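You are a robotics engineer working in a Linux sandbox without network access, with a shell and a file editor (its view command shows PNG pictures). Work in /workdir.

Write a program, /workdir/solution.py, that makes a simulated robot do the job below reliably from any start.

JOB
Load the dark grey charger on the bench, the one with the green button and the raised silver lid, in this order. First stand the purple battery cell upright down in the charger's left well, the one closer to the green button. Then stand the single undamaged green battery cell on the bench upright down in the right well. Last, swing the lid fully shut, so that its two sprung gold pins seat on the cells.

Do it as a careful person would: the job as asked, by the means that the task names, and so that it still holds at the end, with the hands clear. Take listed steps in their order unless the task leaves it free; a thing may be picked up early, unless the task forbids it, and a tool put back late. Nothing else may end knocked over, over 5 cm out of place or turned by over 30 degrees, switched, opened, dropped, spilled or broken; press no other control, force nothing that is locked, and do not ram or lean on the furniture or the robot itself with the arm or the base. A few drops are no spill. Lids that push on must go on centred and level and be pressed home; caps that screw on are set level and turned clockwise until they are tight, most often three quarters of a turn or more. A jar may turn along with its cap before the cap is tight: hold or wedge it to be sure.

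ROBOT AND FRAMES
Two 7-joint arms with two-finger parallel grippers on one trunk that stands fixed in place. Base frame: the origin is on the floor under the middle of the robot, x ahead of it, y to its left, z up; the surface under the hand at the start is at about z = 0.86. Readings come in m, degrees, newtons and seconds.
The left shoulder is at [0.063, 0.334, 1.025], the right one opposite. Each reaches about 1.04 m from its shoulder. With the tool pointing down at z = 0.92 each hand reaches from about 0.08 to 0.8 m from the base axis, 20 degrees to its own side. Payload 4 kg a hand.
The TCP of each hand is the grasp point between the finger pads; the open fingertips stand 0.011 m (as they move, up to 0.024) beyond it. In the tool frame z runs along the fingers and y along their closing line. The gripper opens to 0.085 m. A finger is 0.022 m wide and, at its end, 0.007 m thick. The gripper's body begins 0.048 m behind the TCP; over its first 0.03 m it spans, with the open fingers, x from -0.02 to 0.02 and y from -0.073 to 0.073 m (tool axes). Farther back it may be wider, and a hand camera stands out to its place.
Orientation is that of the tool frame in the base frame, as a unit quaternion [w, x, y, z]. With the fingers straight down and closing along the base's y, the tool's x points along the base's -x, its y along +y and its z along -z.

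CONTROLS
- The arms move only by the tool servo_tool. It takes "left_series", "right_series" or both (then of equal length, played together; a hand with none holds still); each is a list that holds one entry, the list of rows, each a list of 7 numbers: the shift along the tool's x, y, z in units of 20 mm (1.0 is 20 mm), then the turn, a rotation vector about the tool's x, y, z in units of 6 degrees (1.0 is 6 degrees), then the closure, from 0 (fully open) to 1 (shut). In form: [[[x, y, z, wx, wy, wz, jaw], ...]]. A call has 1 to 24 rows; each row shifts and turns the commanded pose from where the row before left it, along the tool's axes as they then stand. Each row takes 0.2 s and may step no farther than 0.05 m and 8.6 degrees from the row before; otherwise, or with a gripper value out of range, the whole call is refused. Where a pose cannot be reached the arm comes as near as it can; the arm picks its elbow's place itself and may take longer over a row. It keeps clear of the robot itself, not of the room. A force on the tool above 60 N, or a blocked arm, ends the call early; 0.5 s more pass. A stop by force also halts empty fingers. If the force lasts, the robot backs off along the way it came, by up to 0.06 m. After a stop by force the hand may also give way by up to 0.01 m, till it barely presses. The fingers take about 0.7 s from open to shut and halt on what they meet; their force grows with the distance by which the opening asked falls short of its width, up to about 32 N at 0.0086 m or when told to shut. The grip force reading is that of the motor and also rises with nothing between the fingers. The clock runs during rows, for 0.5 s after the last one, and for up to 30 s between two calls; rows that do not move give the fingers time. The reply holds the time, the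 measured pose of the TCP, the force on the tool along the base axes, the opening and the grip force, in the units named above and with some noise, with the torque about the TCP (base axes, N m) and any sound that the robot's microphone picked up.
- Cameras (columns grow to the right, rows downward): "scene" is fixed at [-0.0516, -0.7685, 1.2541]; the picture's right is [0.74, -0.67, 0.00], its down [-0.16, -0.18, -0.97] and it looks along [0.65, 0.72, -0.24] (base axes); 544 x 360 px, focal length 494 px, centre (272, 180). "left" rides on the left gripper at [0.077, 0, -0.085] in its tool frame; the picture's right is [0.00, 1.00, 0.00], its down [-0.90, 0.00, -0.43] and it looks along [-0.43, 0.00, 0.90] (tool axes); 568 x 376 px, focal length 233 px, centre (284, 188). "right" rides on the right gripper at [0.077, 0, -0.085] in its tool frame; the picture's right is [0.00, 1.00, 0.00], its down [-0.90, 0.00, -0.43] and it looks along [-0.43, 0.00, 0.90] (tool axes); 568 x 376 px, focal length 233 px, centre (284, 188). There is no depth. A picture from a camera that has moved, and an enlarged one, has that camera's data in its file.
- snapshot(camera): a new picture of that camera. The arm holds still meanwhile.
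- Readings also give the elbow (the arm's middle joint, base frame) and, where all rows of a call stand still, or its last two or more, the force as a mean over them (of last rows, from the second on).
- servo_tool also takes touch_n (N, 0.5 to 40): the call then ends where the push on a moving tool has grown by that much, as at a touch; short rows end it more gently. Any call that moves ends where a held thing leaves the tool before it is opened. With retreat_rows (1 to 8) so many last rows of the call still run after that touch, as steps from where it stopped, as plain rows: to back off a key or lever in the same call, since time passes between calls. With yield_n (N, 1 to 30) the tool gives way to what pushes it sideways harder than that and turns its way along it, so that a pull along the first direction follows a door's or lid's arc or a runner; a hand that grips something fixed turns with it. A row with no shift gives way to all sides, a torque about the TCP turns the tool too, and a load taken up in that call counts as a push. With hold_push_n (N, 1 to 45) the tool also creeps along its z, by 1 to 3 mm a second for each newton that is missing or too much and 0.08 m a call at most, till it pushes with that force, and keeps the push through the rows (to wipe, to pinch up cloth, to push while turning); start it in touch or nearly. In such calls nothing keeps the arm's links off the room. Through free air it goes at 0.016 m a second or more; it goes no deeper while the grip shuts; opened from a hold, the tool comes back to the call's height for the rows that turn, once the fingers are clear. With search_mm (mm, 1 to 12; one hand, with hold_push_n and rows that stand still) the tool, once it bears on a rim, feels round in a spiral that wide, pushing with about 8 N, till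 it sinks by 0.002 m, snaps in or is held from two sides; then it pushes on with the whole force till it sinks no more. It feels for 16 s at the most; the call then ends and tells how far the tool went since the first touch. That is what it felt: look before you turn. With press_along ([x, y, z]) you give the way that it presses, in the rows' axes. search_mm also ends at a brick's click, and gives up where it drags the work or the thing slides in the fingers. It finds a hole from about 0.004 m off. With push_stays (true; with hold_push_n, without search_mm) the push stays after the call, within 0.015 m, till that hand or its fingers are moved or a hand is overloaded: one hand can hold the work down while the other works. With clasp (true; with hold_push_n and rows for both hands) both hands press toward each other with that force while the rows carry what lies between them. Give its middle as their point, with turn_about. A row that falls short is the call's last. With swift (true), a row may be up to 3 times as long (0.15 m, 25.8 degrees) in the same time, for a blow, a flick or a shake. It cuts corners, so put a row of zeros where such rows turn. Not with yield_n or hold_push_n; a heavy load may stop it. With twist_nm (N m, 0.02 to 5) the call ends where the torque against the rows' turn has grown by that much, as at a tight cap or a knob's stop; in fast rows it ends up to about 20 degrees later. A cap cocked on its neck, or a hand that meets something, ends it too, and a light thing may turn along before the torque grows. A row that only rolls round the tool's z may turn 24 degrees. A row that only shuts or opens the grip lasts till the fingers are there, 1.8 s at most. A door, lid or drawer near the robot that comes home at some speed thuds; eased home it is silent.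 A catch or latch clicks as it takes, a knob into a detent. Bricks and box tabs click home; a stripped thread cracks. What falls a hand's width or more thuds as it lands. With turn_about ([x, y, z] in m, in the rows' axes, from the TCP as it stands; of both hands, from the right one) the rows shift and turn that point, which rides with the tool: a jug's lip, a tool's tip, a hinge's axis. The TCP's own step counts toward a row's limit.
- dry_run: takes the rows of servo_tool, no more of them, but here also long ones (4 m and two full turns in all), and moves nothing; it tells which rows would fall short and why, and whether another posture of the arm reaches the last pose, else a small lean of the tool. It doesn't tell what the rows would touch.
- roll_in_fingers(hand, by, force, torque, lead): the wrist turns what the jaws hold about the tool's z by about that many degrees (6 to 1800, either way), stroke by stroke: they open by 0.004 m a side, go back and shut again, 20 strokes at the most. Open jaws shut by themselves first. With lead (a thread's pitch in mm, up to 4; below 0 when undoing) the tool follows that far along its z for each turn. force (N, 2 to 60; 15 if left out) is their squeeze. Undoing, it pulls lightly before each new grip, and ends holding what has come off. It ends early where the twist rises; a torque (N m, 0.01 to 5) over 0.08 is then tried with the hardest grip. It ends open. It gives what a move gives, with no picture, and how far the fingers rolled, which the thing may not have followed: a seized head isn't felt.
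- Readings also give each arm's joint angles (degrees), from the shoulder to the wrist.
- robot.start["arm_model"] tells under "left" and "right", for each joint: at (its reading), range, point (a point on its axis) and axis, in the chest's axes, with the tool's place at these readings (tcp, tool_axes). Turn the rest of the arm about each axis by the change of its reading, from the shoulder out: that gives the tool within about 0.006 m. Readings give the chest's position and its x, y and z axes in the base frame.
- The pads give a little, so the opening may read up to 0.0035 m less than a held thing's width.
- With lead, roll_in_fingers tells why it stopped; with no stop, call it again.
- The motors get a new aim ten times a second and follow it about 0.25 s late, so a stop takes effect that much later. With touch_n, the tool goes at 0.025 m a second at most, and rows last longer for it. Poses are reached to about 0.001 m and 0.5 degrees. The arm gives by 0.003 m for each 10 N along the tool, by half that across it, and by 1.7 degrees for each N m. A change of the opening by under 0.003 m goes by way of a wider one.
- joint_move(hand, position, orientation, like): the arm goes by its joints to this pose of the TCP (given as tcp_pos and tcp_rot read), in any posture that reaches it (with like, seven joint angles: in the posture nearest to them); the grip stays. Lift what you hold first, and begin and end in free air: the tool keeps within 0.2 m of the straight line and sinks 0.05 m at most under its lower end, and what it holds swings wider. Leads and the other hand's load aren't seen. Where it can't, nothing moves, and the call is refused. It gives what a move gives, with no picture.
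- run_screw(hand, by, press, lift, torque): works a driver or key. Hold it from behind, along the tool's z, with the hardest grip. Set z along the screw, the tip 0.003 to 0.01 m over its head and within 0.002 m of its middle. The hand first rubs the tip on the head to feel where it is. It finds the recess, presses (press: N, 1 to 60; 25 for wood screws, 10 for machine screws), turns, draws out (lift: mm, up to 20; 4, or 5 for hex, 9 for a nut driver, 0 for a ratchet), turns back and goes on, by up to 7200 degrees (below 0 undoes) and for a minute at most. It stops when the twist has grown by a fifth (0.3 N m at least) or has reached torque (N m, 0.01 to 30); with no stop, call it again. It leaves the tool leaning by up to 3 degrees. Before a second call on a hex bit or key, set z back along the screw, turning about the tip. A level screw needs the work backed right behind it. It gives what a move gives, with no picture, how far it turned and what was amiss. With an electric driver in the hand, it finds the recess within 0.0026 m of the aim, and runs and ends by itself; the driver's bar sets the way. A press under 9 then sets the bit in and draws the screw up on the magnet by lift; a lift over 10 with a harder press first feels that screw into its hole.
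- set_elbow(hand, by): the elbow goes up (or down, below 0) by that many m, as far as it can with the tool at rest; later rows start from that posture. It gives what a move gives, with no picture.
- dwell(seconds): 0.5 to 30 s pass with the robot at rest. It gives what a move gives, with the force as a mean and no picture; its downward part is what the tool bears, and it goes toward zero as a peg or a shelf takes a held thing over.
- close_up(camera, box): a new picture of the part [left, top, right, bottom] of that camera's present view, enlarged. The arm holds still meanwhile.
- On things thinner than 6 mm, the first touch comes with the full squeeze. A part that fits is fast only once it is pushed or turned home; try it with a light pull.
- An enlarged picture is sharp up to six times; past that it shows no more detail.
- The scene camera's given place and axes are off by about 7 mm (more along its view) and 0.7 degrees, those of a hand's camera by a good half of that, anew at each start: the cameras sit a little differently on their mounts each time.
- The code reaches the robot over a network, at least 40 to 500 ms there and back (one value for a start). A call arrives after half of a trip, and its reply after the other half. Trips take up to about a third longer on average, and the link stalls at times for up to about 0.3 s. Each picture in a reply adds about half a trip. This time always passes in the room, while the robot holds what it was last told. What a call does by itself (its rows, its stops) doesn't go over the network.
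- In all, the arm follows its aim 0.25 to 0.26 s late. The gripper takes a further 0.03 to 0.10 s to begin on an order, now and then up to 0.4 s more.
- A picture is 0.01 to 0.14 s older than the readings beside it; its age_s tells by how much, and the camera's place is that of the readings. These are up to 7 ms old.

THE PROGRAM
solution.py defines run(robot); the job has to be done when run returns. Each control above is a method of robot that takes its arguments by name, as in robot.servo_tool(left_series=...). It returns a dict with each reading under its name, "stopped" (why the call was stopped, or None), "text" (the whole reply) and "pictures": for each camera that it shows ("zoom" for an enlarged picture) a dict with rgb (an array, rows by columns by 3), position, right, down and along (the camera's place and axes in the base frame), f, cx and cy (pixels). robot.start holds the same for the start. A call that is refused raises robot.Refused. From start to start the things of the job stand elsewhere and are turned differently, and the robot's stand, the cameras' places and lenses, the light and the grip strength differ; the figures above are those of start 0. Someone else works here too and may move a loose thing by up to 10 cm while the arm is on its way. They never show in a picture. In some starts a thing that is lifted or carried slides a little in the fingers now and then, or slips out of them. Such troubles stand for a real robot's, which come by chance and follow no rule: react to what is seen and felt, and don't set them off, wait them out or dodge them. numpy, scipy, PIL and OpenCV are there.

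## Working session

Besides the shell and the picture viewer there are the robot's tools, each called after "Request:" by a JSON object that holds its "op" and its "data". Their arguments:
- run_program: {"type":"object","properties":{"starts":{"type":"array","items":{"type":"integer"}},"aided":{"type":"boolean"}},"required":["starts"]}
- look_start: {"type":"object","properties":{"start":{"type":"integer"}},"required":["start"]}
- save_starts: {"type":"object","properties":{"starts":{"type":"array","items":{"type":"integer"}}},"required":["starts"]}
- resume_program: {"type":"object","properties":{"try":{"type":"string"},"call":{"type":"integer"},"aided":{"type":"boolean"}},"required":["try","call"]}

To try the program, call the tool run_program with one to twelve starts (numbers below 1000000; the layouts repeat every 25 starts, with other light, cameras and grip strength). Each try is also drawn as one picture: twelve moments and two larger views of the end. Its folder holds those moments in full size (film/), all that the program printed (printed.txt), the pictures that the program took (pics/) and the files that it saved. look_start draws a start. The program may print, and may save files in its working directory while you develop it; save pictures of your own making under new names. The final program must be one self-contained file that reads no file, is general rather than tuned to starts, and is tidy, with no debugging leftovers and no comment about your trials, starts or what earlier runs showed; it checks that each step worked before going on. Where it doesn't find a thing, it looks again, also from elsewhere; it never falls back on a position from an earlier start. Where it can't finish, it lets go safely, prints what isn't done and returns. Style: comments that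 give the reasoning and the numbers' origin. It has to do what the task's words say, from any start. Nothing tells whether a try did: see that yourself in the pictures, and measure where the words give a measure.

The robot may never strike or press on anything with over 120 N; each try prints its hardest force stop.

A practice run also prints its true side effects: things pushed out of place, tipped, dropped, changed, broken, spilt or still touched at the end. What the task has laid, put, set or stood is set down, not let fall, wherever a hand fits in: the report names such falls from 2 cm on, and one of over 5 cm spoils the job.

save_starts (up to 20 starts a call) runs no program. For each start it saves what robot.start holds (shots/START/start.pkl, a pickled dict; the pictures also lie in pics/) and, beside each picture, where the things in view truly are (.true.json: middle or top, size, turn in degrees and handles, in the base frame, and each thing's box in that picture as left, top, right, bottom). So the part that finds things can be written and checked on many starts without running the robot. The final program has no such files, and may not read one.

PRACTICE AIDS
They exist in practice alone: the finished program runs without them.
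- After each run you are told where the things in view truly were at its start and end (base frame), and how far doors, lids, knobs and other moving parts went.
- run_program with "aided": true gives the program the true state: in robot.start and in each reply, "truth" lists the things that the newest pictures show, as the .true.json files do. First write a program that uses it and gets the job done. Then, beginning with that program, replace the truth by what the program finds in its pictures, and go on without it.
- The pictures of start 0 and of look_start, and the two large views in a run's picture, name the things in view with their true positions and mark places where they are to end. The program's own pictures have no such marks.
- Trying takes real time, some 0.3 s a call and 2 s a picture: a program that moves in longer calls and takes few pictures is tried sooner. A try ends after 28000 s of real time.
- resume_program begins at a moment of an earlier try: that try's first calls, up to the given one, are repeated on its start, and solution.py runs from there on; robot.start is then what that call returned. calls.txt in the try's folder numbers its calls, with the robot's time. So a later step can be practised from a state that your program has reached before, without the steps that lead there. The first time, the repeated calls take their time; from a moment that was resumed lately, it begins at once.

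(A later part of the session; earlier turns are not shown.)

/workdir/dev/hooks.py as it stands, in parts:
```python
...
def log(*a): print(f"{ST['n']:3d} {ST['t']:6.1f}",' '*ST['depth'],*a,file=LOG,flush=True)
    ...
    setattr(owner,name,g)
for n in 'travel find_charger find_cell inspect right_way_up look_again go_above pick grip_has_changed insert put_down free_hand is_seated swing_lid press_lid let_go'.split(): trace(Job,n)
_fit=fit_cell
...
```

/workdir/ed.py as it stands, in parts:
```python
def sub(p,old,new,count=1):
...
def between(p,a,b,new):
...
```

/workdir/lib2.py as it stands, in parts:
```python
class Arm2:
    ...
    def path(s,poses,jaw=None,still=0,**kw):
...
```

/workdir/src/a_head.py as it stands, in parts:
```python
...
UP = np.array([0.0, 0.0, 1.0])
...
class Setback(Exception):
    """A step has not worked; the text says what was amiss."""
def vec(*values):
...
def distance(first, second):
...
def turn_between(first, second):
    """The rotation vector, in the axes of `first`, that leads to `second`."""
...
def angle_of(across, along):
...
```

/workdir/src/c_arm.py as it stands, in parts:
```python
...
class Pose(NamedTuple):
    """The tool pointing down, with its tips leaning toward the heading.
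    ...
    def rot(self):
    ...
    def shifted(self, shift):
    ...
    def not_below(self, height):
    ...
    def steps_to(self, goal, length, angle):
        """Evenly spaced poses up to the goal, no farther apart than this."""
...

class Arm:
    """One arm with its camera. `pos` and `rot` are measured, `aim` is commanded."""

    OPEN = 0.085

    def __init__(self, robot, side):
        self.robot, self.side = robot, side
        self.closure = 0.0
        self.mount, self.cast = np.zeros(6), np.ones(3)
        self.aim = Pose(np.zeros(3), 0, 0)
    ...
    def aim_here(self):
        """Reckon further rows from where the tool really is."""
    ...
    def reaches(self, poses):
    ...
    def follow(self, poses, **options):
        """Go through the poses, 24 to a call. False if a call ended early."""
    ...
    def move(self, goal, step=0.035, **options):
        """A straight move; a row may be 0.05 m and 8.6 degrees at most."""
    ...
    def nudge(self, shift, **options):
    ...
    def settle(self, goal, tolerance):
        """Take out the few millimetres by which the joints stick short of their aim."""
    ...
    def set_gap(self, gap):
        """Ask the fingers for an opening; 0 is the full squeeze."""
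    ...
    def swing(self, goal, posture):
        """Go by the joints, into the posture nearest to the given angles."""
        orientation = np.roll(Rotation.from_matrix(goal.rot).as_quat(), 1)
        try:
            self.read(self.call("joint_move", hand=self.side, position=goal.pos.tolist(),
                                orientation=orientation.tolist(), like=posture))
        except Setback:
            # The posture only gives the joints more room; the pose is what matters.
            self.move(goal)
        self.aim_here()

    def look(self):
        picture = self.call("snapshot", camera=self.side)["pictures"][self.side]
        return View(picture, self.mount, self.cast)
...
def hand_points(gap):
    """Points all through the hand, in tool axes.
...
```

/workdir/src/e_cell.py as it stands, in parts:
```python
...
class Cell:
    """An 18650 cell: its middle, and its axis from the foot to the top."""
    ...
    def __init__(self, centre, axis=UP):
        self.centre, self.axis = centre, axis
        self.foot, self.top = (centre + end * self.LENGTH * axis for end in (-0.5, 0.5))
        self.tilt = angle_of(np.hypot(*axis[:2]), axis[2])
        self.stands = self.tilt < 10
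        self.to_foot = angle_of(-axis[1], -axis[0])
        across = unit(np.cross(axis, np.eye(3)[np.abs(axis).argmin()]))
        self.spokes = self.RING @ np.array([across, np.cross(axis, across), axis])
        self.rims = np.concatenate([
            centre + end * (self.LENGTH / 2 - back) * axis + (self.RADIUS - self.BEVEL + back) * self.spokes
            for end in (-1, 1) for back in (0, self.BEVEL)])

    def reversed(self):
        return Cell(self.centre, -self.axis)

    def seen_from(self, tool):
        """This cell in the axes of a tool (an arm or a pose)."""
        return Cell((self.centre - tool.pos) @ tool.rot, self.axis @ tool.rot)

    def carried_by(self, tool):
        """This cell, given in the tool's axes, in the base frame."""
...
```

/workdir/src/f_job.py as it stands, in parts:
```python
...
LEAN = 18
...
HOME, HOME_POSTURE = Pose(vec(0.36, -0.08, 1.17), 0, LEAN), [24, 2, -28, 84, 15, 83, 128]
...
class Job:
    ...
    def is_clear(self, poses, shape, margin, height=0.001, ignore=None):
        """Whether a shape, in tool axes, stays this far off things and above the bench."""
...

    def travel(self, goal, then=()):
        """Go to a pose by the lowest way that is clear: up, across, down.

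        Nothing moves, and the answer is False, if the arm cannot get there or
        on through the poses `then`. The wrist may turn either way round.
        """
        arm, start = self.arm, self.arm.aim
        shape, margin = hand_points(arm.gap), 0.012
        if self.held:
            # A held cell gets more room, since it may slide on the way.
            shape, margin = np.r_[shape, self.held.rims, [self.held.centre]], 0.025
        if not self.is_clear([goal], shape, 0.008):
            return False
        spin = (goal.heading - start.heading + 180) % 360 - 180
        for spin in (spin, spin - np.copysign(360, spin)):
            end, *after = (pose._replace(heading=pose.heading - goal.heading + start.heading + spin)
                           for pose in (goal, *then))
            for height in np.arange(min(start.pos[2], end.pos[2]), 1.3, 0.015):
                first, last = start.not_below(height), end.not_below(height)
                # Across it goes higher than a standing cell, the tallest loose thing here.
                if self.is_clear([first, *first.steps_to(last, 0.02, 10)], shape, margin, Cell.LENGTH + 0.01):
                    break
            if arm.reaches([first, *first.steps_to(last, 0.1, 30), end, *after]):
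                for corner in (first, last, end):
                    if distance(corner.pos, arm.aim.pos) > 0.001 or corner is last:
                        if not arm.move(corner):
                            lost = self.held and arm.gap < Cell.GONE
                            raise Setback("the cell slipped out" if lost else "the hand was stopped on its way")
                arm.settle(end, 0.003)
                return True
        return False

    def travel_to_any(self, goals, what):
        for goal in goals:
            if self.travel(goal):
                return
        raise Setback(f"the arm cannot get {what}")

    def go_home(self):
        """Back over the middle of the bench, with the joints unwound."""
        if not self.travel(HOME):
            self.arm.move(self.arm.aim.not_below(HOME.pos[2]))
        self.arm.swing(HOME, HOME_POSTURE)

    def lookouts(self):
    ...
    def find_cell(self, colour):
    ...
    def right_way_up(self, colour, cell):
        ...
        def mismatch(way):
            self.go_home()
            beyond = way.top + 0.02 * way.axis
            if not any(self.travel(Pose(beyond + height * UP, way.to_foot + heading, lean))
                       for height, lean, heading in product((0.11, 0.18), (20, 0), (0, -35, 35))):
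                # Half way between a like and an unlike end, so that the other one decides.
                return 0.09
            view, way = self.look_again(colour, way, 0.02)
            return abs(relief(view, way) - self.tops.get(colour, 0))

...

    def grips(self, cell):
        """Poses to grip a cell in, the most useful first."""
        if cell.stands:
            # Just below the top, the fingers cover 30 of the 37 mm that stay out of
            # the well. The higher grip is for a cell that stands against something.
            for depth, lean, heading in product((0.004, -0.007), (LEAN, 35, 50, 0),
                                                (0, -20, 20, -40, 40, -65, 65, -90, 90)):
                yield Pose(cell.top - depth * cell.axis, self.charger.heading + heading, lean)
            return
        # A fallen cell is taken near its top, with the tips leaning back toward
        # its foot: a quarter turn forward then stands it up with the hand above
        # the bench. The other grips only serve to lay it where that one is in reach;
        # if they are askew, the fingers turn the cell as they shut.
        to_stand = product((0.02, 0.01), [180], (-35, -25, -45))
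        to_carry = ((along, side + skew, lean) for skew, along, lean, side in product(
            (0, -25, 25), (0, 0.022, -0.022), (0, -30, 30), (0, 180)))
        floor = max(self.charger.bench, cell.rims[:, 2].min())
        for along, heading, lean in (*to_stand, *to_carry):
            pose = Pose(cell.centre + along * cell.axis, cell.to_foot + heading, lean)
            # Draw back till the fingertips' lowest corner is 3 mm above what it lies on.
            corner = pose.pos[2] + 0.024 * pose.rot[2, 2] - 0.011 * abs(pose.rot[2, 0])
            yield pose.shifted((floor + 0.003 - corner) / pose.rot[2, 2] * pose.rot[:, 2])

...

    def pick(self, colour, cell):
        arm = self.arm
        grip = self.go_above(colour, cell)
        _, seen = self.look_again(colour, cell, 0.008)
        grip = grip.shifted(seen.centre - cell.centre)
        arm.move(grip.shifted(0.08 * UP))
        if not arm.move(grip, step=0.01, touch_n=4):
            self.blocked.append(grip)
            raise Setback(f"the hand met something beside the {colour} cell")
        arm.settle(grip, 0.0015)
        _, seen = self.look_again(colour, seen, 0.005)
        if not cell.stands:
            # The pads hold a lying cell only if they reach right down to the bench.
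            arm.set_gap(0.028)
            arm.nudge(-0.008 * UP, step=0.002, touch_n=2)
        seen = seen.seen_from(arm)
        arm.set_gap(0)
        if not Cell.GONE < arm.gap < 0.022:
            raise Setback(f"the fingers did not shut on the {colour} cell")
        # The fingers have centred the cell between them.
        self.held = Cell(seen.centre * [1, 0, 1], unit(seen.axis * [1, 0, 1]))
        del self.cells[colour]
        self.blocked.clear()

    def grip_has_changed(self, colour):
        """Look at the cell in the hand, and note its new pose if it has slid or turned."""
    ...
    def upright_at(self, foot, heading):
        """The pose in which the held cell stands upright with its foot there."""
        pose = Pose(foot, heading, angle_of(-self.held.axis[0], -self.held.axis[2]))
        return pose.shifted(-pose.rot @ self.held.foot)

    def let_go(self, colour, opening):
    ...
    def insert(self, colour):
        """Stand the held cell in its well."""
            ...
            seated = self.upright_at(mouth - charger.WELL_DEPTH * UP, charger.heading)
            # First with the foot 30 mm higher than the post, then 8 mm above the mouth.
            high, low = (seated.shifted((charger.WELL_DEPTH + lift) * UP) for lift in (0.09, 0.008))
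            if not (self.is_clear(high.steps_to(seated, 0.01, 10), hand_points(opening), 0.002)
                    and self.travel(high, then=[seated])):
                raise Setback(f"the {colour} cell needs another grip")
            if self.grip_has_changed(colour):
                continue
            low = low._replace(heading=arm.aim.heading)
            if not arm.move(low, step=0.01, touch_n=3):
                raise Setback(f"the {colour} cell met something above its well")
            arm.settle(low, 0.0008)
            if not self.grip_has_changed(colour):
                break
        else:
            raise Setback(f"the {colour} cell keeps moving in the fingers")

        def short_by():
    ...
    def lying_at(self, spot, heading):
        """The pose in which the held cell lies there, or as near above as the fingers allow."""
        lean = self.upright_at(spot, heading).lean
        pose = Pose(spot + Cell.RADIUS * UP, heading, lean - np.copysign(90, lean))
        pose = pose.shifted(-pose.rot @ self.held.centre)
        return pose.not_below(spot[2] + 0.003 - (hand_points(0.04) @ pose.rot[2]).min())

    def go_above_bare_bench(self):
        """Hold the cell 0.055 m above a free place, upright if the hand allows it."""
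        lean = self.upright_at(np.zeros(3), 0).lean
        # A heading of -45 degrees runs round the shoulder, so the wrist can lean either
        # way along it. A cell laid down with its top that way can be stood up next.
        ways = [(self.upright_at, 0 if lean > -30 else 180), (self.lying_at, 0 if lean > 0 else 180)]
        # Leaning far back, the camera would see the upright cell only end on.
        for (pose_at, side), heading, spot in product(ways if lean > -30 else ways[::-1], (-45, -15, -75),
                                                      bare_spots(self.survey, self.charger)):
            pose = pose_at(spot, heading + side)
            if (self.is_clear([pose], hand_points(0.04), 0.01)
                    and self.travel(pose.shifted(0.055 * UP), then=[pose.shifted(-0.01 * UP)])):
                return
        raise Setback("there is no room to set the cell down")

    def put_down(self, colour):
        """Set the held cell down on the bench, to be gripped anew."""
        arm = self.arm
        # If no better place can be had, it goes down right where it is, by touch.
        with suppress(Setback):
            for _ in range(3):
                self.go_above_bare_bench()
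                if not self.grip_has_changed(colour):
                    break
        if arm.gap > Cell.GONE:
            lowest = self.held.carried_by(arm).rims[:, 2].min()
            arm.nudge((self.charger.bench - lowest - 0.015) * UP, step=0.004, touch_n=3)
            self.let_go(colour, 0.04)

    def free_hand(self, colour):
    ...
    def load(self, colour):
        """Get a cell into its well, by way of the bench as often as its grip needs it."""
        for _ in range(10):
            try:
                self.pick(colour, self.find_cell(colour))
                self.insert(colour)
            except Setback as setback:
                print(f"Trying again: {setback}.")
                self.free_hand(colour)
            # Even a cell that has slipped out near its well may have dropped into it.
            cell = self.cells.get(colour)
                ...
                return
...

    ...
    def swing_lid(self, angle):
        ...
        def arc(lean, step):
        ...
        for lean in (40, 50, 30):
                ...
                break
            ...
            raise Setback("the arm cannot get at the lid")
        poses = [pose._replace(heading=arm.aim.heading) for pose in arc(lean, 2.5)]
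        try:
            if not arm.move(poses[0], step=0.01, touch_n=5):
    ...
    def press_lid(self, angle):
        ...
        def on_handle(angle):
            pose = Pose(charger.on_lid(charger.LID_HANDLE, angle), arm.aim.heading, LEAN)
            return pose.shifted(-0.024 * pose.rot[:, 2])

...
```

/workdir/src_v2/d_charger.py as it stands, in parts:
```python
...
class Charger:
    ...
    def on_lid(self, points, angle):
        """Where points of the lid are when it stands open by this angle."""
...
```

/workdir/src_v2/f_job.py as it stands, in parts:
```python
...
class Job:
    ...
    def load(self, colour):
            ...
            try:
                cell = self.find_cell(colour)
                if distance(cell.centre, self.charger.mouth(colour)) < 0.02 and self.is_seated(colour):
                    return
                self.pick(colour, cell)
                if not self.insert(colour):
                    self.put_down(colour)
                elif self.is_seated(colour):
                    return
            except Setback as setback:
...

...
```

```bash
cd /workdir && cp -r src src_v3 && cat ed.py && python3 - <<'EOF'
from ed import *
C='src/c_arm.py'; F='src/f_job.py'
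sub(C,'''class Arm:
    """One arm''','''def in_range(heading):
    """The same heading as the wrist gets to it from 0: it turns far only to the right."""
    return (heading + 290) % 360 - 290


class Arm:
    """One arm''')
sub(C,'''            self.move(goal)
        self.aim_here()

    def look''','''            self.move(goal)
        self.aim = goal
        self.aim_here()

    def look''')
between(F,'''    def travel(self, goal, then=()):''','''    def travel_to_any(''','''    def travel(self, goal, then=()):
        """Go to a pose by the lowest way that is clear: up, across, down.

        Nothing moves, and the answer is False, if the arm cannot get there or
        on through the poses `then`.
        """
        arm = self.arm
        shape, margin = hand_points(arm.gap), 0.012
        if self.held:
            # A held cell gets more room, since it may slide on the way.
            shape, margin = np.r_[shape, self.held.rims, [self.held.centre]], 0.025
        if not self.is_clear([goal], shape, 0.008):
            return False
        for height in np.arange(min(arm.aim.pos[2], goal.pos[2]), 1.3, 0.015):
            first, last = arm.aim.not_below(height), goal.not_below(height)
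            # Across it goes higher than a standing cell, the tallest loose thing here.
            if self.is_clear([first, *first.steps_to(last, 0.02, 10)], shape, margin, Cell.LENGTH + 0.01):
                break
        if not arm.reaches([first, *first.steps_to(last, 0.1, 30), goal, *then]):
            return False
        for corner in (first, last, goal):
            if (corner is last or distance(corner.pos, arm.aim.pos) > 0.001) and not arm.move(corner):
                lost = self.held and arm.gap < Cell.GONE
                raise Setback("the cell slipped out" if lost else "the hand was stopped on its way")
        arm.settle(goal, 0.003)
        return True

''')
sub(F,'''        if not self.travel(HOME):
            self.arm.move(self.arm.aim.not_below(HOME.pos[2]))
        self.arm.swing(HOME, HOME_POSTURE)
''','''        # Straight moves get the hand up into free air, where the joints can do the rest.
        with suppress(Setback):
            self.travel(HOME)
        if self.arm.pos[2] < HOME.pos[2] - 0.01:
            self.arm.move(self.arm.aim.not_below(HOME.pos[2]))
        self.arm.swing(HOME, HOME_POSTURE)
''')
sub(F,"Pose(beyond + height * UP, way.to_foot + heading, lean))","Pose(beyond + height * UP, in_range(way.to_foot + heading), lean))")
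between(F,'''    def grips(self, cell):''','''    def pick(self, colour, cell):''','''    def low_grip(self, cell, along, heading, lean):
        """A grip on a lying cell, this far toward its top and with a heading reckoned from its foot."""
        pose = Pose(cell.centre + along * cell.axis, in_range(cell.to_foot + heading), lean)
        # Draw back till the fingertips' lowest corner is 3 mm above what it lies on.
        floor = max(self.charger.bench, cell.rims[:, 2].min())
        corner = pose.pos[2] + 0.024 * pose.rot[2, 2] - 0.011 * abs(pose.rot[2, 0])
        return pose.shifted((floor + 0.003 - corner) / pose.rot[2, 2] * pose.rot[:, 2])

    def raising(self, held, start, heading, step):
        """Poses that tilt a held cell upright about its foot, which skims the bench."""
        foot = held.carried_by(start).foot
        poses = []
        for pose in start.steps_to(Pose(start.pos, heading, held.upright_lean), 1, step):
            cell = held.carried_by(pose)
            poses.append(pose.shifted(vec(*(foot - cell.foot)[:2], self.charger.bench + 0.004 - cell.lowest)))
        return poses

    def grips(self, colour, cell):
        """Poses to grip a cell in, the most useful first, each with the poses that stand it up."""
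        if cell.stands:
            # Just below the top, the fingers cover 30 of the 37 mm that stay out of
            # the well. The higher grip is for a cell that stands against something.
            for depth, lean, heading in product((0.004, -0.007), (LEAN, 35, 50, 0),
                                                (0, -20, 20, -40, 40, -65, 65, -90, 90)):
                yield Pose(cell.top - depth * cell.axis, in_range(self.charger.heading + heading), lean), []
            return
        # Only the very fingertips can get at a fallen cell, so it is stood up where it lies.
        # It is taken near its top with the tips leaning back toward its foot; a quarter turn
        # forward then leaves the hand above the bench, on a heading that the arm can reach.
        to_top = in_range(cell.to_foot + 180)
        headings = sorted((to_top, 0, -45, -90, -135), key=lambda heading: abs(heading - to_top))
        for heading, lean in product(headings, (-35, -45, -55, -25)):
            grip = self.low_grip(cell, 0.02, 180, lean)
            held = cell.seen_from(grip)
            if self.is_clear(self.raising(held, grip, heading, 8), np.r_[hand_points(0.04), held.rims],
                             0.004, ignore=colour):
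                yield grip, self.raising(held, grip, heading, 30)
        # The other grips serve to lay it where there is room for that; if they
        # are askew, the fingers turn the cell as they shut.
        for skew, along, lean, side in product((0, -25, 25), (0, 0.022, -0.022), (0, -30, 30), (0, 180)):
            yield self.low_grip(cell, along, side + skew, lean), []

    def go_above(self, colour, cell):
        """Choose a grip that is clear of other things and in reach, and go 0.08 m above it."""
        def was_blocked(grip):
            return any(distance(grip.pos, old.pos) < 0.012 and distance(turn_between(grip.rot, old.rot), 0) < 25
                       for old in self.blocked)

        # Wide open where there is room, else with 5 mm to either side of the cell.
        for opening, margin in ((0.045, 0.008), (0.028, 0.001))[bool(self.blocked):]:
            self.arm.set_gap(opening)
            shape = hand_points(opening)
            for grip, onward in self.grips(colour, cell):
                above = grip.shifted(0.08 * UP)
                if (not was_blocked(grip)
                        and self.is_clear(above.steps_to(grip, 0.015, 10), shape, margin, ignore=colour)
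                        and self.travel(above, then=[grip, *onward])):
                    return grip, onward
        raise Setback(f"the fingers cannot get at the {colour} cell")

''')
sub(F,'''    def pick(self, colour, cell):
        arm = self.arm
        grip = self.go_above(colour, cell)
''','''    def pick(self, colour, cell, grip):
        """From above a grip, go down and take hold of the cell."""
        arm = self.arm
''')
sub(F,"pose = Pose(foot, heading, angle_of(-self.held.axis[0], -self.held.axis[2]))","pose = Pose(foot, heading, self.held.upright_lean)")
sub(F,"            low = low._replace(heading=arm.aim.heading)\n","")
sub(F,"        lean = self.upright_at(spot, heading).lean\n","        lean = self.held.upright_lean\n")
sub(F,"        lean = self.upright_at(np.zeros(3), 0).lean\n","        lean = self.held.upright_lean\n")
sub(F,"pose = pose_at(spot, heading + side)","pose = pose_at(spot, in_range(heading + side))")
sub(F,'''        if arm.gap > Cell.GONE:
            lowest = self.held.carried_by(arm).rims[:, 2].min()
            arm.nudge((self.charger.bench - lowest - 0.015) * UP, step=0.004, touch_n=3)
            self.let_go(colour, 0.04)
''','''        if self.arm.gap > Cell.GONE:
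            self.lower_onto_bench(colour)
''')
sub(F,'''    def put_down(self, colour):
        """Set the held cell down on the bench, to be gripped anew."""
        arm = self.arm
''','''    def lower_onto_bench(self, colour):
        # Aim 15 mm past the bench, so that the move ends by touch.
        height = self.held.carried_by(self.arm).lowest - self.charger.bench
        self.arm.nudge(-(height + 0.015) * UP, step=0.004, touch_n=3)
        self.let_go(colour, 0.04)

    def stand_up(self, colour, heading):
        """Stand the fallen cell, which the fingers have just taken, on its foot."""
        for _ in range(3):
            if not self.arm.follow(self.raising(self.held, self.arm.aim, heading, 6)):
                raise Setback(f"the {colour} cell did not come upright")
            if not self.grip_has_changed(colour):
                break
        self.lower_onto_bench(colour)

    def put_down(self, colour):
        """Set the held cell down on a free part of the bench, to be gripped anew."""
''')
sub(F,'''                self.pick(colour, self.find_cell(colour))
                self.insert(colour)
''','''                cell = self.find_cell(colour)
                grip, onward = self.go_above(colour, cell)
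                self.pick(colour, cell, grip)
                if onward:
                    self.stand_up(colour, onward[-1].heading)
                else:
                    self.insert(colour)
''')
sub(F,"for _ in range(10):","for _ in range(12):")
sub(F,"        poses = [pose._replace(heading=arm.aim.heading) for pose in arc(lean, 2.5)]\n","        poses = arc(lean, 2.5)\n")
sub(F,"Pose(charger.on_lid(charger.LID_HANDLE, angle), arm.aim.heading, LEAN)","Pose(charger.on_lid(charger.LID_HANDLE, angle), charger.heading, LEAN)")
sub(F,"floor = max(self.charger.bench, cell.rims[:, 2].min())","floor = max(self.charger.bench, cell.lowest)")
E='src/e_cell.py'
sub(E,'''            for end in (-1, 1) for back in (0, self.BEVEL)])
''','''            for end in (-1, 1) for back in (0, self.BEVEL)])
        self.lowest = self.rims[:, 2].min()

    @property
    def upright_lean(self):
        """For a cell in the tool's axes: the lean of the tool at which it stands upright."""
        return angle_of(-self.axis[0], -self.axis[2])
''')
sub('dev/hooks.py',"swing_lid press_lid let_go","swing_lid press_lid let_go stand_up")
EOF
python3 mk.py all dev/hooks.py dev/drop.py
```

```text
def sub(p,old,new,count=1):
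    p='/workdir/src/'+p; s=open(p).read(); assert s.count(old)>=1,old; open(p,'w').write(s.replace(old,new,count))
def between(p,a,b,new):
    p='/workdir/src/'+p; s=open(p).read(); i=s.index(a); j=s.index(b,i) if b else len(s); open(p,'w').write(s[:i]+new+s[j:])Traceback (most recent call last):
  File "<stdin>", line 3, in <module>
  File "/workdir/ed.py", line 2, in sub
    p='/workdir/src/'+p; s=open(p).read(); assert s.count(old)>=1,old; open(p,'w').write(s.replace(old,new,count))
                           ~~~~^^^
FileNotFoundError: [Errno 2] No such file or directory: '/workdir/src/src/c_arm.py'
```

```bash
cd /workdir && ls -t /tmp/bash_jobs.$UID/ | head -3; d=/tmp/bash_jobs.$UID/$(ls -t /tmp/bash_jobs.$UID/ | sed -n 2p); ls -la $d
```

```text
2dba3eedc63f
total 12
drwx------ 3 agent agent 4096 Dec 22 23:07 .
drwxrwxrwt 4 root  root  4096 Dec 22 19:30 ..
drwx------ 2 agent agent 4096 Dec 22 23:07 2dba3eedc63f
```

```bash
cd /workdir && cat > /tmp/e1.py <<'EOF'
import sys; sys.path.insert(0,'/workdir')
from ed import *
C='c_arm.py'; F='f_job.py'; E='e_cell.py'
sub(C,'''class Arm:
    """One arm''','''def in_range(heading):
    """The same heading as the wrist gets to it from 0: it turns far only to the right."""
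    return (heading + 290) % 360 - 290


class Arm:
    """One arm''')
sub(C,'''            self.move(goal)
        self.aim_here()

    def look''','''            self.move(goal)
        self.aim = goal
        self.aim_here()

    def look''')
between(F,'''    def travel(self, goal, then=()):''','''    def travel_to_any(''','''    def travel(self, goal, then=()):
        """Go to a pose by the lowest way that is clear: up, across, down.

        Nothing moves, and the answer is False, if the arm cannot get there or
        on through the poses `then`.
        """
        arm = self.arm
        shape, margin = hand_points(arm.gap), 0.012
        if self.held:
            # A held cell gets more room, since it may slide on the way.
            shape, margin = np.r_[shape, self.held.rims, [self.held.centre]], 0.025
        if not self.is_clear([goal], shape, 0.008):
            return False
        for height in np.arange(min(arm.aim.pos[2], goal.pos[2]), 1.3, 0.015):
            first, last = arm.aim.not_below(height), goal.not_below(height)
            # Across it goes higher than a standing cell, the tallest loose thing here.
            if self.is_clear([first, *first.steps_to(last, 0.02, 10)], shape, margin, Cell.LENGTH + 0.01):
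                break
        if not arm.reaches([first, *first.steps_to(last, 0.1, 30), goal, *then]):
            return False
        for corner in (first, last, goal):
            if (corner is last or distance(corner.pos, arm.aim.pos) > 0.001) and not arm.move(corner):
                lost = self.held and arm.gap < Cell.GONE
                raise Setback("the cell slipped out" if lost else "the hand was stopped on its way")
        arm.settle(goal, 0.003)
        return True

''')
sub(F,'''        if not self.travel(HOME):
            self.arm.move(self.arm.aim.not_below(HOME.pos[2]))
        self.arm.swing(HOME, HOME_POSTURE)
''','''        # Straight moves get the hand up into free air, where the joints can do the rest.
        with suppress(Setback):
            self.travel(HOME)
        if self.arm.pos[2] < HOME.pos[2] - 0.01:
            self.arm.move(self.arm.aim.not_below(HOME.pos[2]))
        self.arm.swing(HOME, HOME_POSTURE)
''')
sub(F,"Pose(beyond + height * UP, way.to_foot + heading, lean))","Pose(beyond + height * UP, in_range(way.to_foot + heading), lean))")
between(F,'''    def grips(self, cell):''','''    def pick(self, colour, cell):''','''    def low_grip(self, cell, along, heading, lean):
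        """A grip on a lying cell, this far toward its top and with a heading reckoned from its foot."""
        pose = Pose(cell.centre + along * cell.axis, in_range(cell.to_foot + heading), lean)
        # Draw back till the fingertips' lowest corner is 3 mm above what it lies on.
        floor = max(self.charger.bench, cell.lowest)
        corner = pose.pos[2] + 0.024 * pose.rot[2, 2] - 0.011 * abs(pose.rot[2, 0])
        return pose.shifted((floor + 0.003 - corner) / pose.rot[2, 2] * pose.rot[:, 2])

    def raising(self, held, start, heading, step):
        """Poses that tilt a held cell upright about its foot, which skims the bench."""
        foot = held.carried_by(start).foot
        poses = []
        for pose in start.steps_to(Pose(start.pos, heading, held.upright_lean), 1, step):
            cell = held.carried_by(pose)
            poses.append(pose.shifted(vec(*(foot - cell.foot)[:2], self.charger.bench + 0.004 - cell.lowest)))
        return poses

    def grips(self, colour, cell):
        """Poses to grip a cell in, the most useful first, each with the poses that stand it up."""
        if cell.stands:
            # Just below the top, the fingers cover 30 of the 37 mm that stay out of
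            # the well. The higher grip is for a cell that stands against something.
            for depth, lean, heading in product((0.004, -0.007), (LEAN, 35, 50, 0),
                                                (0, -20, 20, -40, 40, -65, 65, -90, 90)):
                yield Pose(cell.top - depth * cell.axis, in_range(self.charger.heading + heading), lean), []
            return
        # Only the very fingertips can get at a fallen cell, so it is stood up where it lies.
        # It is taken near its top with the tips leaning back toward its foot; a quarter turn
        # forward then leaves the hand above the bench, on a heading that the arm can reach.
        to_top = in_range(cell.to_foot + 180)
        headings = sorted((to_top, 0, -45, -90, -135), key=lambda heading: abs(heading - to_top))
        for heading, lean in product(headings, (-35, -45, -55, -25)):
            grip = self.low_grip(cell, 0.02, 180, lean)
            held = cell.seen_from(grip)
            if self.is_clear(self.raising(held, grip, heading, 8), np.r_[hand_points(0.04), held.rims],
                             0.004, ignore=colour):
                yield grip, self.raising(held, grip, heading, 30)
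        # The other grips serve to lay it where there is room for that; if they
        # are askew, the fingers turn the cell as they shut.
        for skew, along, lean, side in product((0, -25, 25), (0, 0.022, -0.022), (0, -30, 30), (0, 180)):
            yield self.low_grip(cell, along, side + skew, lean), []

    def go_above(self, colour, cell):
        """Choose a grip that is clear of other things and in reach, and go 0.08 m above it."""
        def was_blocked(grip):
            return any(distance(grip.pos, old.pos) < 0.012 and distance(turn_between(grip.rot, old.rot), 0) < 25
                       for old in self.blocked)

        # Wide open where there is room, else with 5 mm to either side of the cell.
        for opening, margin in ((0.045, 0.008), (0.028, 0.001))[bool(self.blocked):]:
            self.arm.set_gap(opening)
            shape = hand_points(opening)
            for grip, onward in self.grips(colour, cell):
                above = grip.shifted(0.08 * UP)
                if (not was_blocked(grip)
                        and self.is_clear(above.steps_to(grip, 0.015, 10), shape, margin, ignore=colour)
                        and self.travel(above, then=[grip, *onward])):
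                    return grip, onward
        raise Setback(f"the fingers cannot get at the {colour} cell")

''')
sub(F,'''    def pick(self, colour, cell):
        arm = self.arm
        grip = self.go_above(colour, cell)
''','''    def pick(self, colour, cell, grip):
        """From above a grip, go down and take hold of the cell."""
        arm = self.arm
''')
sub(F,"pose = Pose(foot, heading, angle_of(-self.held.axis[0], -self.held.axis[2]))","pose = Pose(foot, heading, self.held.upright_lean)")
sub(F,"            low = low._replace(heading=arm.aim.heading)\n","")
sub(F,"        lean = self.upright_at(spot, heading).lean\n","        lean = self.held.upright_lean\n")
sub(F,"        lean = self.upright_at(np.zeros(3), 0).lean\n","        lean = self.held.upright_lean\n")
sub(F,"pose = pose_at(spot, heading + side)","pose = pose_at(spot, in_range(heading + side))")
sub(F,'''        if arm.gap > Cell.GONE:
            lowest = self.held.carried_by(arm).rims[:, 2].min()
            arm.nudge((self.charger.bench - lowest - 0.015) * UP, step=0.004, touch_n=3)
            self.let_go(colour, 0.04)
''','''        if self.arm.gap > Cell.GONE:
            self.lower_onto_bench(colour)
''')
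sub(F,'''    def put_down(self, colour):
        """Set the held cell down on the bench, to be gripped anew."""
        arm = self.arm
''','''    def lower_onto_bench(self, colour):
        # Aim 15 mm past the bench, so that the move ends by touch.
        height = self.held.carried_by(self.arm).lowest - self.charger.bench
        self.arm.nudge(-(height + 0.015) * UP, step=0.004, touch_n=3)
        self.let_go(colour, 0.04)

    def stand_up(self, colour, heading):
        """Stand the fallen cell, which the fingers have just taken, on its foot."""
        for _ in range(3):
            if not self.arm.follow(self.raising(self.held, self.arm.aim, heading, 6)):
                raise Setback(f"the {colour} cell did not come upright")
            if not self.grip_has_changed(colour):
                break
        self.lower_onto_bench(colour)

    def put_down(self, colour):
        """Set the held cell down on a free part of the bench, to be gripped anew."""
''')
sub(F,'''                self.pick(colour, self.find_cell(colour))
                self.insert(colour)
''','''                cell = self.find_cell(colour)
                grip, onward = self.go_above(colour, cell)
                self.pick(colour, cell, grip)
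                if onward:
                    self.stand_up(colour, onward[-1].heading)
                else:
                    self.insert(colour)
''')
sub(F,"for _ in range(10):","for _ in range(12):")
sub(F,"        poses = [pose._replace(heading=arm.aim.heading) for pose in arc(lean, 2.5)]\n","        poses = arc(lean, 2.5)\n")
sub(F,"Pose(charger.on_lid(charger.LID_HANDLE, angle), arm.aim.heading, LEAN)","Pose(charger.on_lid(charger.LID_HANDLE, angle), charger.heading, LEAN)")
sub(E,'''            for end in (-1, 1) for back in (0, self.BEVEL)])
''','''            for end in (-1, 1) for back in (0, self.BEVEL)])
        self.lowest = self.rims[:, 2].min()

    @property
    def upright_lean(self):
        """For a cell in the tool's axes: the lean of the tool at which it stands upright."""
        return angle_of(-self.axis[0], -self.axis[2])
''')
sub('../dev/hooks.py',"swing_lid press_lid let_go","swing_lid press_lid let_go stand_up")
EOF
python3 /tmp/e1.py && python3 mk.py all dev/hooks.py dev/drop.py && echo ok
cat > sm.sh <<'EOF'
#!/bin/bash
for r in "$@"; do echo "== $r"; grep "Setback\|left the\|< go_above\|> stand_up\|> let_go\|DROP\|< grip_has_changed True\|search\|Error\|cpu" runs/$r/log.txt | sed 's/  */ /g; s/the commanded pose.*//; s/Setback//; s/,\[.*//' | grep -v "! insert.*slipped\|! pick\|! right_way\|! find_cell" | cut -c1-100; done
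EOF
```

```text
ok
```

Request:
{"op": "run_program", "data": {"starts": [54,56,58,57], "aided": true}}

```text
start 54: the program ran to its end; ended at 521 s after 367 calls; force stops 0; side effects: none; picture: runs/022_start54/film.png
truly, at the start (base frame, m): purple battery cell middle [0.521, 0.14, 0.892], turned -155.0 degrees; left charger well top [0.68, -0.055, 0.872], turned 180.0 degrees; green battery cell middle [0.476, -0.099, 0.892], turned 38.0 degrees; right charger well top [0.68, -0.095, 0.872], turned 180.0 degrees; charger lid middle [0.767, -0.075, 1.004], turned to 100.0 degrees (shut 0.0, open 100.0); charger start button middle [0.655, 0.034, 0.904], slid to -0.0 (shut 0.0, open 0.004); charger mode switch middle [0.712, 0.021, 0.912], turned to 0.0 degrees (shut -60.0, open 60.0); sponge middle [0.4, -0.57, 0.976]
truly, at the end (base frame, m): purple battery cell middle [0.68, -0.055, 0.904], turned -99.0 degrees; left charger well top [0.68, -0.055, 0.872], turned 180.0 degrees; green battery cell middle [0.679, -0.096, 0.904], turned -153.0 degrees; right charger well top [0.68, -0.095, 0.872], turned 180.0 degrees; charger lid middle [0.699, -0.075, 0.954], turned to -0.0 degrees (shut 0.0, open 100.0); module tray middle [0.562, 0.558, 0.87], turned 180.0 degrees; charger start button middle [0.655, 0.034, 0.904], slid to -0.0 (shut 0.0, open 0.004); charger mode switch middle [0.712, 0.021, 0.912], turned to 0.0 degrees (shut -60.0, open 60.0)
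truly, parts that move: charger lid turns from 0 (shut) to 100 (open) degrees: 100 at the start, -0 to 100 on the way, -0 at the end; charger start button slides from 0 (shut) to 4 (open) mm: -0 at the start, -0 to -0 on the way, -0 at the end; charger mode switch turns from -60 (shut) to 60 (open) degrees: 0 at the start, 0 to 0 on the way, 0 at the end; charger right contact pin slides from 0 (shut) to 4 (open) mm: -0 at the start, -0 to 2.5 on the way, 2.4 at the end; charger left contact pin slides from 0 (shut) to 4 (open) mm: -0 at the start, -0 to 2.5 on the way, 2.4 at the end; scan button slides from 0 (shut) to 4 (open) mm: -0 at the start, -0 to -0 on the way, -0 at the end
Trying again: the purple cell slipped out.
Trying again: the purple cell needs another grip.
Trying again: the green cell slipped out.
Trying again: the green cell needs another grip.
Done: both cells are in their wells and the lid is latched.

start 56: the program ran to its end; ended at 1044 s after 676 calls; force stops 0; side effects: purple cell was dropped, not set down; cell was dropped, not set down; picture: runs/022_start56/film.png
truly, at the start (base frame, m): purple battery cell middle [0.446, -0.005, 0.892], turned 67.0 degrees; left charger well top [0.63, -0.105, 0.872], turned 180.0 degrees; green battery cell middle [0.535, -0.226, 0.892], turned 80.0 degrees; right charger well top [0.63, -0.145, 0.872], turned 180.0 degrees; charger lid middle [0.717, -0.125, 1.004], turned to 100.0 degrees (shut 0.0, open 100.0); charger start button middle [0.605, -0.016, 0.904], slid to -0.0 (shut 0.0, open 0.004); charger mode switch middle [0.662, -0.029, 0.912], turned to 0.0 degrees (shut -60.0, open 60.0); marker pen middle [0.68, 0.197, 0.869], turned -96.0 degrees
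truly, at the end (base frame, m): purple battery cell middle [0.63, -0.105, 0.904], turned 94.0 degrees; left charger well top [0.63, -0.105, 0.872], turned 180.0 degrees; green battery cell middle [0.63, -0.146, 0.904], turned 111.0 degrees; right charger well top [0.63, -0.145, 0.872], turned 180.0 degrees; charger lid middle [0.649, -0.125, 0.954], turned to -0.0 degrees (shut 0.0, open 100.0); module tray middle [0.512, 0.407, 0.87], turned 180.0 degrees; charger start button middle [0.605, -0.016, 0.904], slid to -0.0 (shut 0.0, open 0.004); charger mode switch middle [0.662, -0.029, 0.912], turned to 0.0 degrees (shut -60.0, open 60.0); kitchen scale tare button middle [0.659, 0.502, 0.879], slid to -0.0 (shut 0.0, open 0.002)
truly, parts that move: charger lid turns from 0 (shut) to 100 (open) degrees: 100 at the start, -0 to 100 on the way, -0 at the end; charger start button slides from 0 (shut) to 4 (open) mm: -0 at the start, -0 to -0 on the way, -0 at the end; charger mode switch turns from -60 (shut) to 60 (open) degrees: 0 at the start, 0 to 0 on the way, 0 at the end; kitchen scale tare button slides from 0 (shut) to 2 (open) mm: -0 at the start, -0 to -0 on the way, -0 at the end; charger right contact pin slides from 0 (shut) to 4 (open) mm: -0 at the start, -0 to 2.5 on the way, 2.4 at the end; charger left contact pin slides from 0 (shut) to 4 (open) mm: -0 at the start, -0 to 2.4 on the way, 2.4 at the end; scan button slides from 0 (shut) to 4 (open) mm: -0 at the start, -0 to -0 on the way, -0 at the end
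Trying again: the purple cell slipped out.
Trying again: the purple cell needs another grip.
Trying again: the purple cell is no longer where it was.
Trying again: the cell slipped out.
Trying again: the purple cell needs another grip.
Trying again: the cell slipped out.
Trying again: the purple cell needs another grip.
Trying again: the purple cell did not come upright.
Trying again: the green cell slipped out.
Trying again: the green cell needs another grip.
Done: both cells are in their wells and the lid is latched.

start 58: the program ran to its end; ended at 366 s after 229 calls; force stops 0; side effects: none; picture: runs/022_start58/film.png
truly, at the start (base frame, m): purple battery cell middle [0.611, -0.044, 0.892], turned 151.0 degrees; left charger well top [0.68, -0.055, 0.872], turned 180.0 degrees; green battery cell middle [0.554, -0.165, 0.892], turned -90.0 degrees; right charger well top [0.68, -0.095, 0.872], turned 180.0 degrees; charger lid middle [0.767, -0.075, 1.004], turned to 100.0 degrees (shut 0.0, open 100.0); tin lid middle [0.58, -0.55, 1.068], turned -90.0 degrees; sponge middle [0.4, -0.57, 0.976]; quarantine tin middle [0.58, -0.55, 1.014], turned -90.0 degrees; charger start button middle [0.655, 0.034, 0.904], slid to -0.0 (shut 0.0, open 0.004); charger mode switch middle [0.712, 0.021, 0.912], turned to 0.0 degrees (shut -60.0, open 60.0)
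truly, at the end (base frame, m): purple battery cell middle [0.68, -0.055, 0.904], turned 107.0 degrees; left charger well top [0.68, -0.055, 0.872], turned 180.0 degrees; green battery cell middle [0.68, -0.095, 0.904], turned -116.0 degrees; right charger well top [0.68, -0.095, 0.872], turned 180.0 degrees; charger lid middle [0.699, -0.075, 0.954], turned to -0.0 degrees (shut 0.0, open 100.0); module tray middle [0.522, 0.41, 0.87], turned 180.0 degrees; charger start button middle [0.655, 0.034, 0.904], slid to -0.0 (shut 0.0, open 0.004); charger mode switch middle [0.712, 0.021, 0.912], turned to 0.0 degrees (shut -60.0, open 60.0)
truly, parts that move: charger lid turns from 0 (shut) to 100 (open) degrees: 100 at the start, -0 to 100 on the way, -0 at the end; charger start button slides from 0 (shut) to 4 (open) mm: -0 at the start, -0 to -0 on the way, -0 at the end; charger mode switch turns from -60 (shut) to 60 (open) degrees: 0 at the start, 0 to 0 on the way, 0 at the end; charger right contact pin slides from 0 (shut) to 4 (open) mm: -0 at the start, -0 to 2.5 on the way, 2.4 at the end; charger left contact pin slides from 0 (shut) to 4 (open) mm: -0 at the start, -0 to 2.5 on the way, 2.4 at the end; scan button slides from 0 (shut) to 4 (open) mm: -0 at the start, -0 to -0 on the way, -0 at the end
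Trying again: the purple cell needs another grip.
Trying again: the green cell slipped out.
Done: both cells are in their wells and the lid is latched.

start 57: the program ran to its end; ended at 383 s after 327 calls; force stops 0; side effects: none; picture: runs/022_start57/film.png
truly, at the start (base frame, m): purple battery cell middle [0.498, 0.026, 0.892], turned -56.0 degrees; left charger well top [0.68, -0.055, 0.872], turned -180.0 degrees; green battery cell middle [0.332, -0.068, 0.892], turned 132.0 degrees; right charger well top [0.68, -0.095, 0.872], turned -180.0 degrees; charger lid middle [0.767, -0.075, 1.004], turned to 100.0 degrees (shut 0.0, open 100.0); charger start button middle [0.655, 0.034, 0.904], slid to -0.0 (shut 0.0, open 0.004); charger mode switch middle [0.712, 0.021, 0.912], turned to 0.0 degrees (shut -60.0, open 60.0)
truly, at the end (base frame, m): purple battery cell middle [0.68, -0.056, 0.905], turned 46.0 degrees; left charger well top [0.68, -0.055, 0.872], turned -180.0 degrees; green battery cell middle [0.68, -0.096, 0.904], turned 117.0 degrees; right charger well top [0.68, -0.095, 0.872], turned -180.0 degrees; charger lid middle [0.699, -0.075, 0.954], turned to -0.0 degrees (shut 0.0, open 100.0); module tray middle [0.562, 0.471, 0.87], turned -180.0 degrees; charger start button middle [0.655, 0.034, 0.904], slid to -0.0 (shut 0.0, open 0.004); charger mode switch middle [0.712, 0.021, 0.912], turned to 0.0 degrees (shut -60.0, open 60.0)
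truly, parts that move: charger lid turns from 0 (shut) to 100 (open) degrees: 100 at the start, -0 to 100 on the way, -0 at the end; charger start button slides from 0 (shut) to 4 (open) mm: -0 at the start, -0 to -0 on the way, -0 at the end; charger mode switch turns from -60 (shut) to 60 (open) degrees: 0 at the start, 0 to 0 on the way, 0 at the end; charger right contact pin slides from 0 (shut) to 4 (open) mm: -0 at the start, -0 to 2.5 on the way, 2.4 at the end; charger left contact pin slides from 0 (shut) to 4 (open) mm: -0 at the start, -0 to 2.5 on the way, 2.4 at the end
Trying again: the purple cell slipped out.
Trying again: the green cell slipped out.
Trying again: the green cell did not go into its well.
Done: both cells are in their wells and the lid is latched.
```

```bash
cd /workdir && ./sm.sh 022_start54 022_start56 022_start57 022_start58
```

```text
== 022_start54
 34 38.0 < go_above [Pose([521.5 139.1 921.4],-0,18)
 42 48.2 DROP at row 1 of 8 Pose([ 560.8 90.9 1022.5],-0,18)
 45 53.3 ! grip_has_changed ('the purple cell slipped out')
 85 116.4 < go_above [Pose([586. 56.5 889.6],-235,-30)
 92 126.7 ! insert ('the purple cell needs another grip')
 99 137.4 > let_go purple 0.04
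135 195.5 < go_above [Pose([435.9 -17.8 889.8],-45,-25)
143 206.7 > stand_up purple -44.95
146 212.8 > let_go purple 0.04
160 230.6 < go_above [Pose([394. 23.5 921.4],-0,18)
171 244.6 < grip_has_changed True
179 257.8 > let_go purple 0.026
197 277.0 < go_above [Pose([476.5 -99.8 921.4],-0,18)
205 287.5 DROP at row 1 of 6 Pose([ 544.5 -98. 1045.5],-0,18)
207 291.1 ! grip_has_changed ('the green cell slipped out')
244 343.0 < go_above [Pose([560.6 -82.8 887.4],-153,0)
252 354.3 ! insert ('the green cell needs another grip')
255 357.0 servo {} [560.2 -83.2 972.1] F [-0.4 -0.3 -0.8] 0.0002 stopped in row 1 (right hand): the 
255 357.0 ! travel ('the cell slipped out')
288 401.3 < go_above [Pose([504.9 -85.8 889.8],27,-25)
297 413.6 > stand_up green 0
299 419.6 < grip_has_changed True
302 423.4 > let_go green 0.04
316 439.8 < go_above [Pose([ 458.2 -114.4 921.4],-0,18)
329 461.4 > let_go green 0.026
367 521.0 cpu 14.7
== 022_start56
 33 38.3 < go_above [Pose([446.3 -6.2 922.2],-0,18)
 41 49.1 DROP at row 1 of 7 Pose([ 498.3 -34.5 1024.1],-0,18)
 43 53.0 ! grip_has_changed ('the purple cell slipped out')
 87 112.0 < go_above [Pose([522.5 -29.8 888.2],-172,0)
 94 123.1 ! insert ('the purple cell needs another grip')
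 97 125.9 servo {} [524.5 -30. 974.3] F [ 0.2 -0.5 0.5] 0.0 stopped in row 1 (right hand): the held 
 97 125.9 ! travel ('the cell slipped out')
132 177.2 < go_above [Pose([527.4 -47.3 890.6],10,-25)
136 182.9 ! look_again ('the purple cell is no longer where it was')
167 228.9 < go_above [Pose([478.4 -51.1 890.1],10,-35)
175 240.9 > stand_up purple 10.2
177 246.5 < grip_has_changed True
180 251.0 > let_go purple 0.04
194 269.5 < go_above [Pose([422.5 -63. 922.2],-0,18)
203 283.3 servo {} [ 631.7 -105.9 1053.6] F [ 0.3 -0.5 0. ] 0.0 heard: thud | stopped in row 7 (righ
203 283.3 ! travel ('the cell slipped out')
242 345.0 < go_above [Pose([ 535.8 -100.9 890.5],-225,-30)
249 355.4 ! insert ('the purple cell needs another grip')
255 365.6 > let_go purple 0.04
292 427.5 < go_above [Pose([ 438.5 -184.7 890.1],-45,-35)
299 438.1 > stand_up purple -45.03
302 444.5 > let_go purple 0.04
316 462.5 < go_above [Pose([ 395.7 -140.7 922.2],-0,18)
324 475.0 servo {} [ 629.2 -107.4 1052.4] F [ 0. -0.4 0.5] 0.0002 heard: thud | stopped in row 7 (ri
324 475.0 ! travel ('the cell slipped out')
358 526.2 < go_above [Pose([ 538.9 -104.4 890.5],-151,-30)
366 538.7 ! insert ('the purple cell needs another grip')
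372 550.0 > let_go purple 0.04
407 612.3 < go_above [Pose([ 432.7 -190.6 890.1],-45,-35)
415 624.4 > stand_up purple -45.42
416 628.3 servo {} [ 385.3 -141.6 935.1] F [ 0.2 0. -0.3] 0.0 stopped in row 16 (right hand): the he
416 628.3 ! stand_up ('the purple cell did not come upright')
448 683.0 < go_above [Pose([ 433.1 -193. 890.1],-46,-35)
455 694.5 > stand_up purple -46
458 700.8 > let_go purple 0.04
472 719.1 < go_above [Pose([ 388.4 -146.4 922.2],-0,18)
482 732.5 < grip_has_changed True
489 745.3 > let_go purple 0.026
507 766.9 < go_above [Pose([ 534.8 -227.1 922.2],-0,18)
514 776.7 DROP at row 0 of 4 Pose([ 558. -206.9 1021.6],-0,18)
516 780.1 ! grip_has_changed ('the green cell slipped out')
553 846.8 < go_above [Pose([ 541.3 -280.9 888.2],-267,0)
560 857.6 ! insert ('the green cell needs another grip')
567 868.6 > let_go green 0.04
601 925.2 < go_above [Pose([ 475.2 -187.5 890.1],-45,-35)
608 936.0 > stand_up green -45.31
611 942.2 > let_go green 0.04
626 961.5 < go_above [Pose([ 430.1 -142.9 922.2],-0,18)
641 986.5 > let_go green 0.026
676 1044.1 cpu 30.1
== 022_start57
 33 26.3 < go_above [Pose([497.4 25.9 923.1],0,18)
 40 33.6 DROP at row 2 of 6 Pose([ 588. -14.5 1032.9],0,18)
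 42 36.7 ! grip_has_changed ('the purple cell slipped out')
 87 83.0 < go_above [Pose([453.2 21.5 887.9],-194,-55)
 95 92.6 > stand_up purple -90
 98 99.8 > let_go purple 0.04
112 115.2 < go_above [Pose([527.2 2.1 923.1],0,18)
126 133.8 > let_go purple 0.026
145 149.4 < go_above [Pose([331.2 -68. 923.1],0,18)
153 157.7 DROP at row 3 of 10 Pose([ 471.3 -79.4 1039. ],0,18)
156 162.5 ! grip_has_changed ('the green cell slipped out')
194 211.9 < go_above [Pose([431.7 -12.5 891.1],-245,-35)
201 220.4 > stand_up green -244.5
204 225.5 > let_go green 0.04
218 246.5 < go_above [Pose([457. -68.8 923.1],0,18)
229 257.4 < grip_has_changed True
240 284.8 servo {'hold_push_n': 5, 'search_mm': 5} [676.1 -95.9 979.2] F [-1.3 0.7 3.3] 0.0178 
240 284.8 ! insert ('the green cell did not go into its well')
246 290.1 < grip_has_changed True
252 297.1 > let_go green 0.04
270 313.3 < go_above [Pose([ 540.1 -152.5 923.1],0,18)
280 323.0 < grip_has_changed True
290 335.5 > let_go green 0.026
327 382.8 cpu 13.8
== 022_start58
 35 44.4 < go_above [Pose([609.8 -43.7 921.2],-0,0)
 42 53.6 ! insert ('the purple cell needs another grip')
 48 65.3 > let_go purple 0.04
 65 86.1 < go_above [Pose([ 418.8 -154.3 921.2],-0,18)
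 80 114.0 servo {'hold_push_n': 5, 'search_mm': 5} [680.6 -55. 933.3] F [-0.5 -1.1 0.5] 0.0187 stopp
 80 114.0 > let_go purple 0.026
 98 135.7 < go_above [Pose([ 553. -164.4 921.2],-0,18)
106 146.9 DROP at row 2 of 5 Pose([ 629.2 -122.6 1036.5],-0,18)
109 151.7 ! grip_has_changed ('the green cell slipped out')
149 214.4 < go_above [Pose([ 498. -144.1 886. ],-203,-55)
157 226.5 > stand_up green -203
159 230.8 < grip_has_changed True
162 235.5 > let_go green 0.04
176 260.3 < go_above [Pose([ 566.9 -171.7 921.2],-0,18)
194 306.9 servo {'hold_push_n': 5, 'search_mm': 5} [678.4 -95.5 932.3] F [0.2 1.3 2.8] 0.0177 
194 306.9 > let_go green 0.026
229 366.1 cpu 9.6
```

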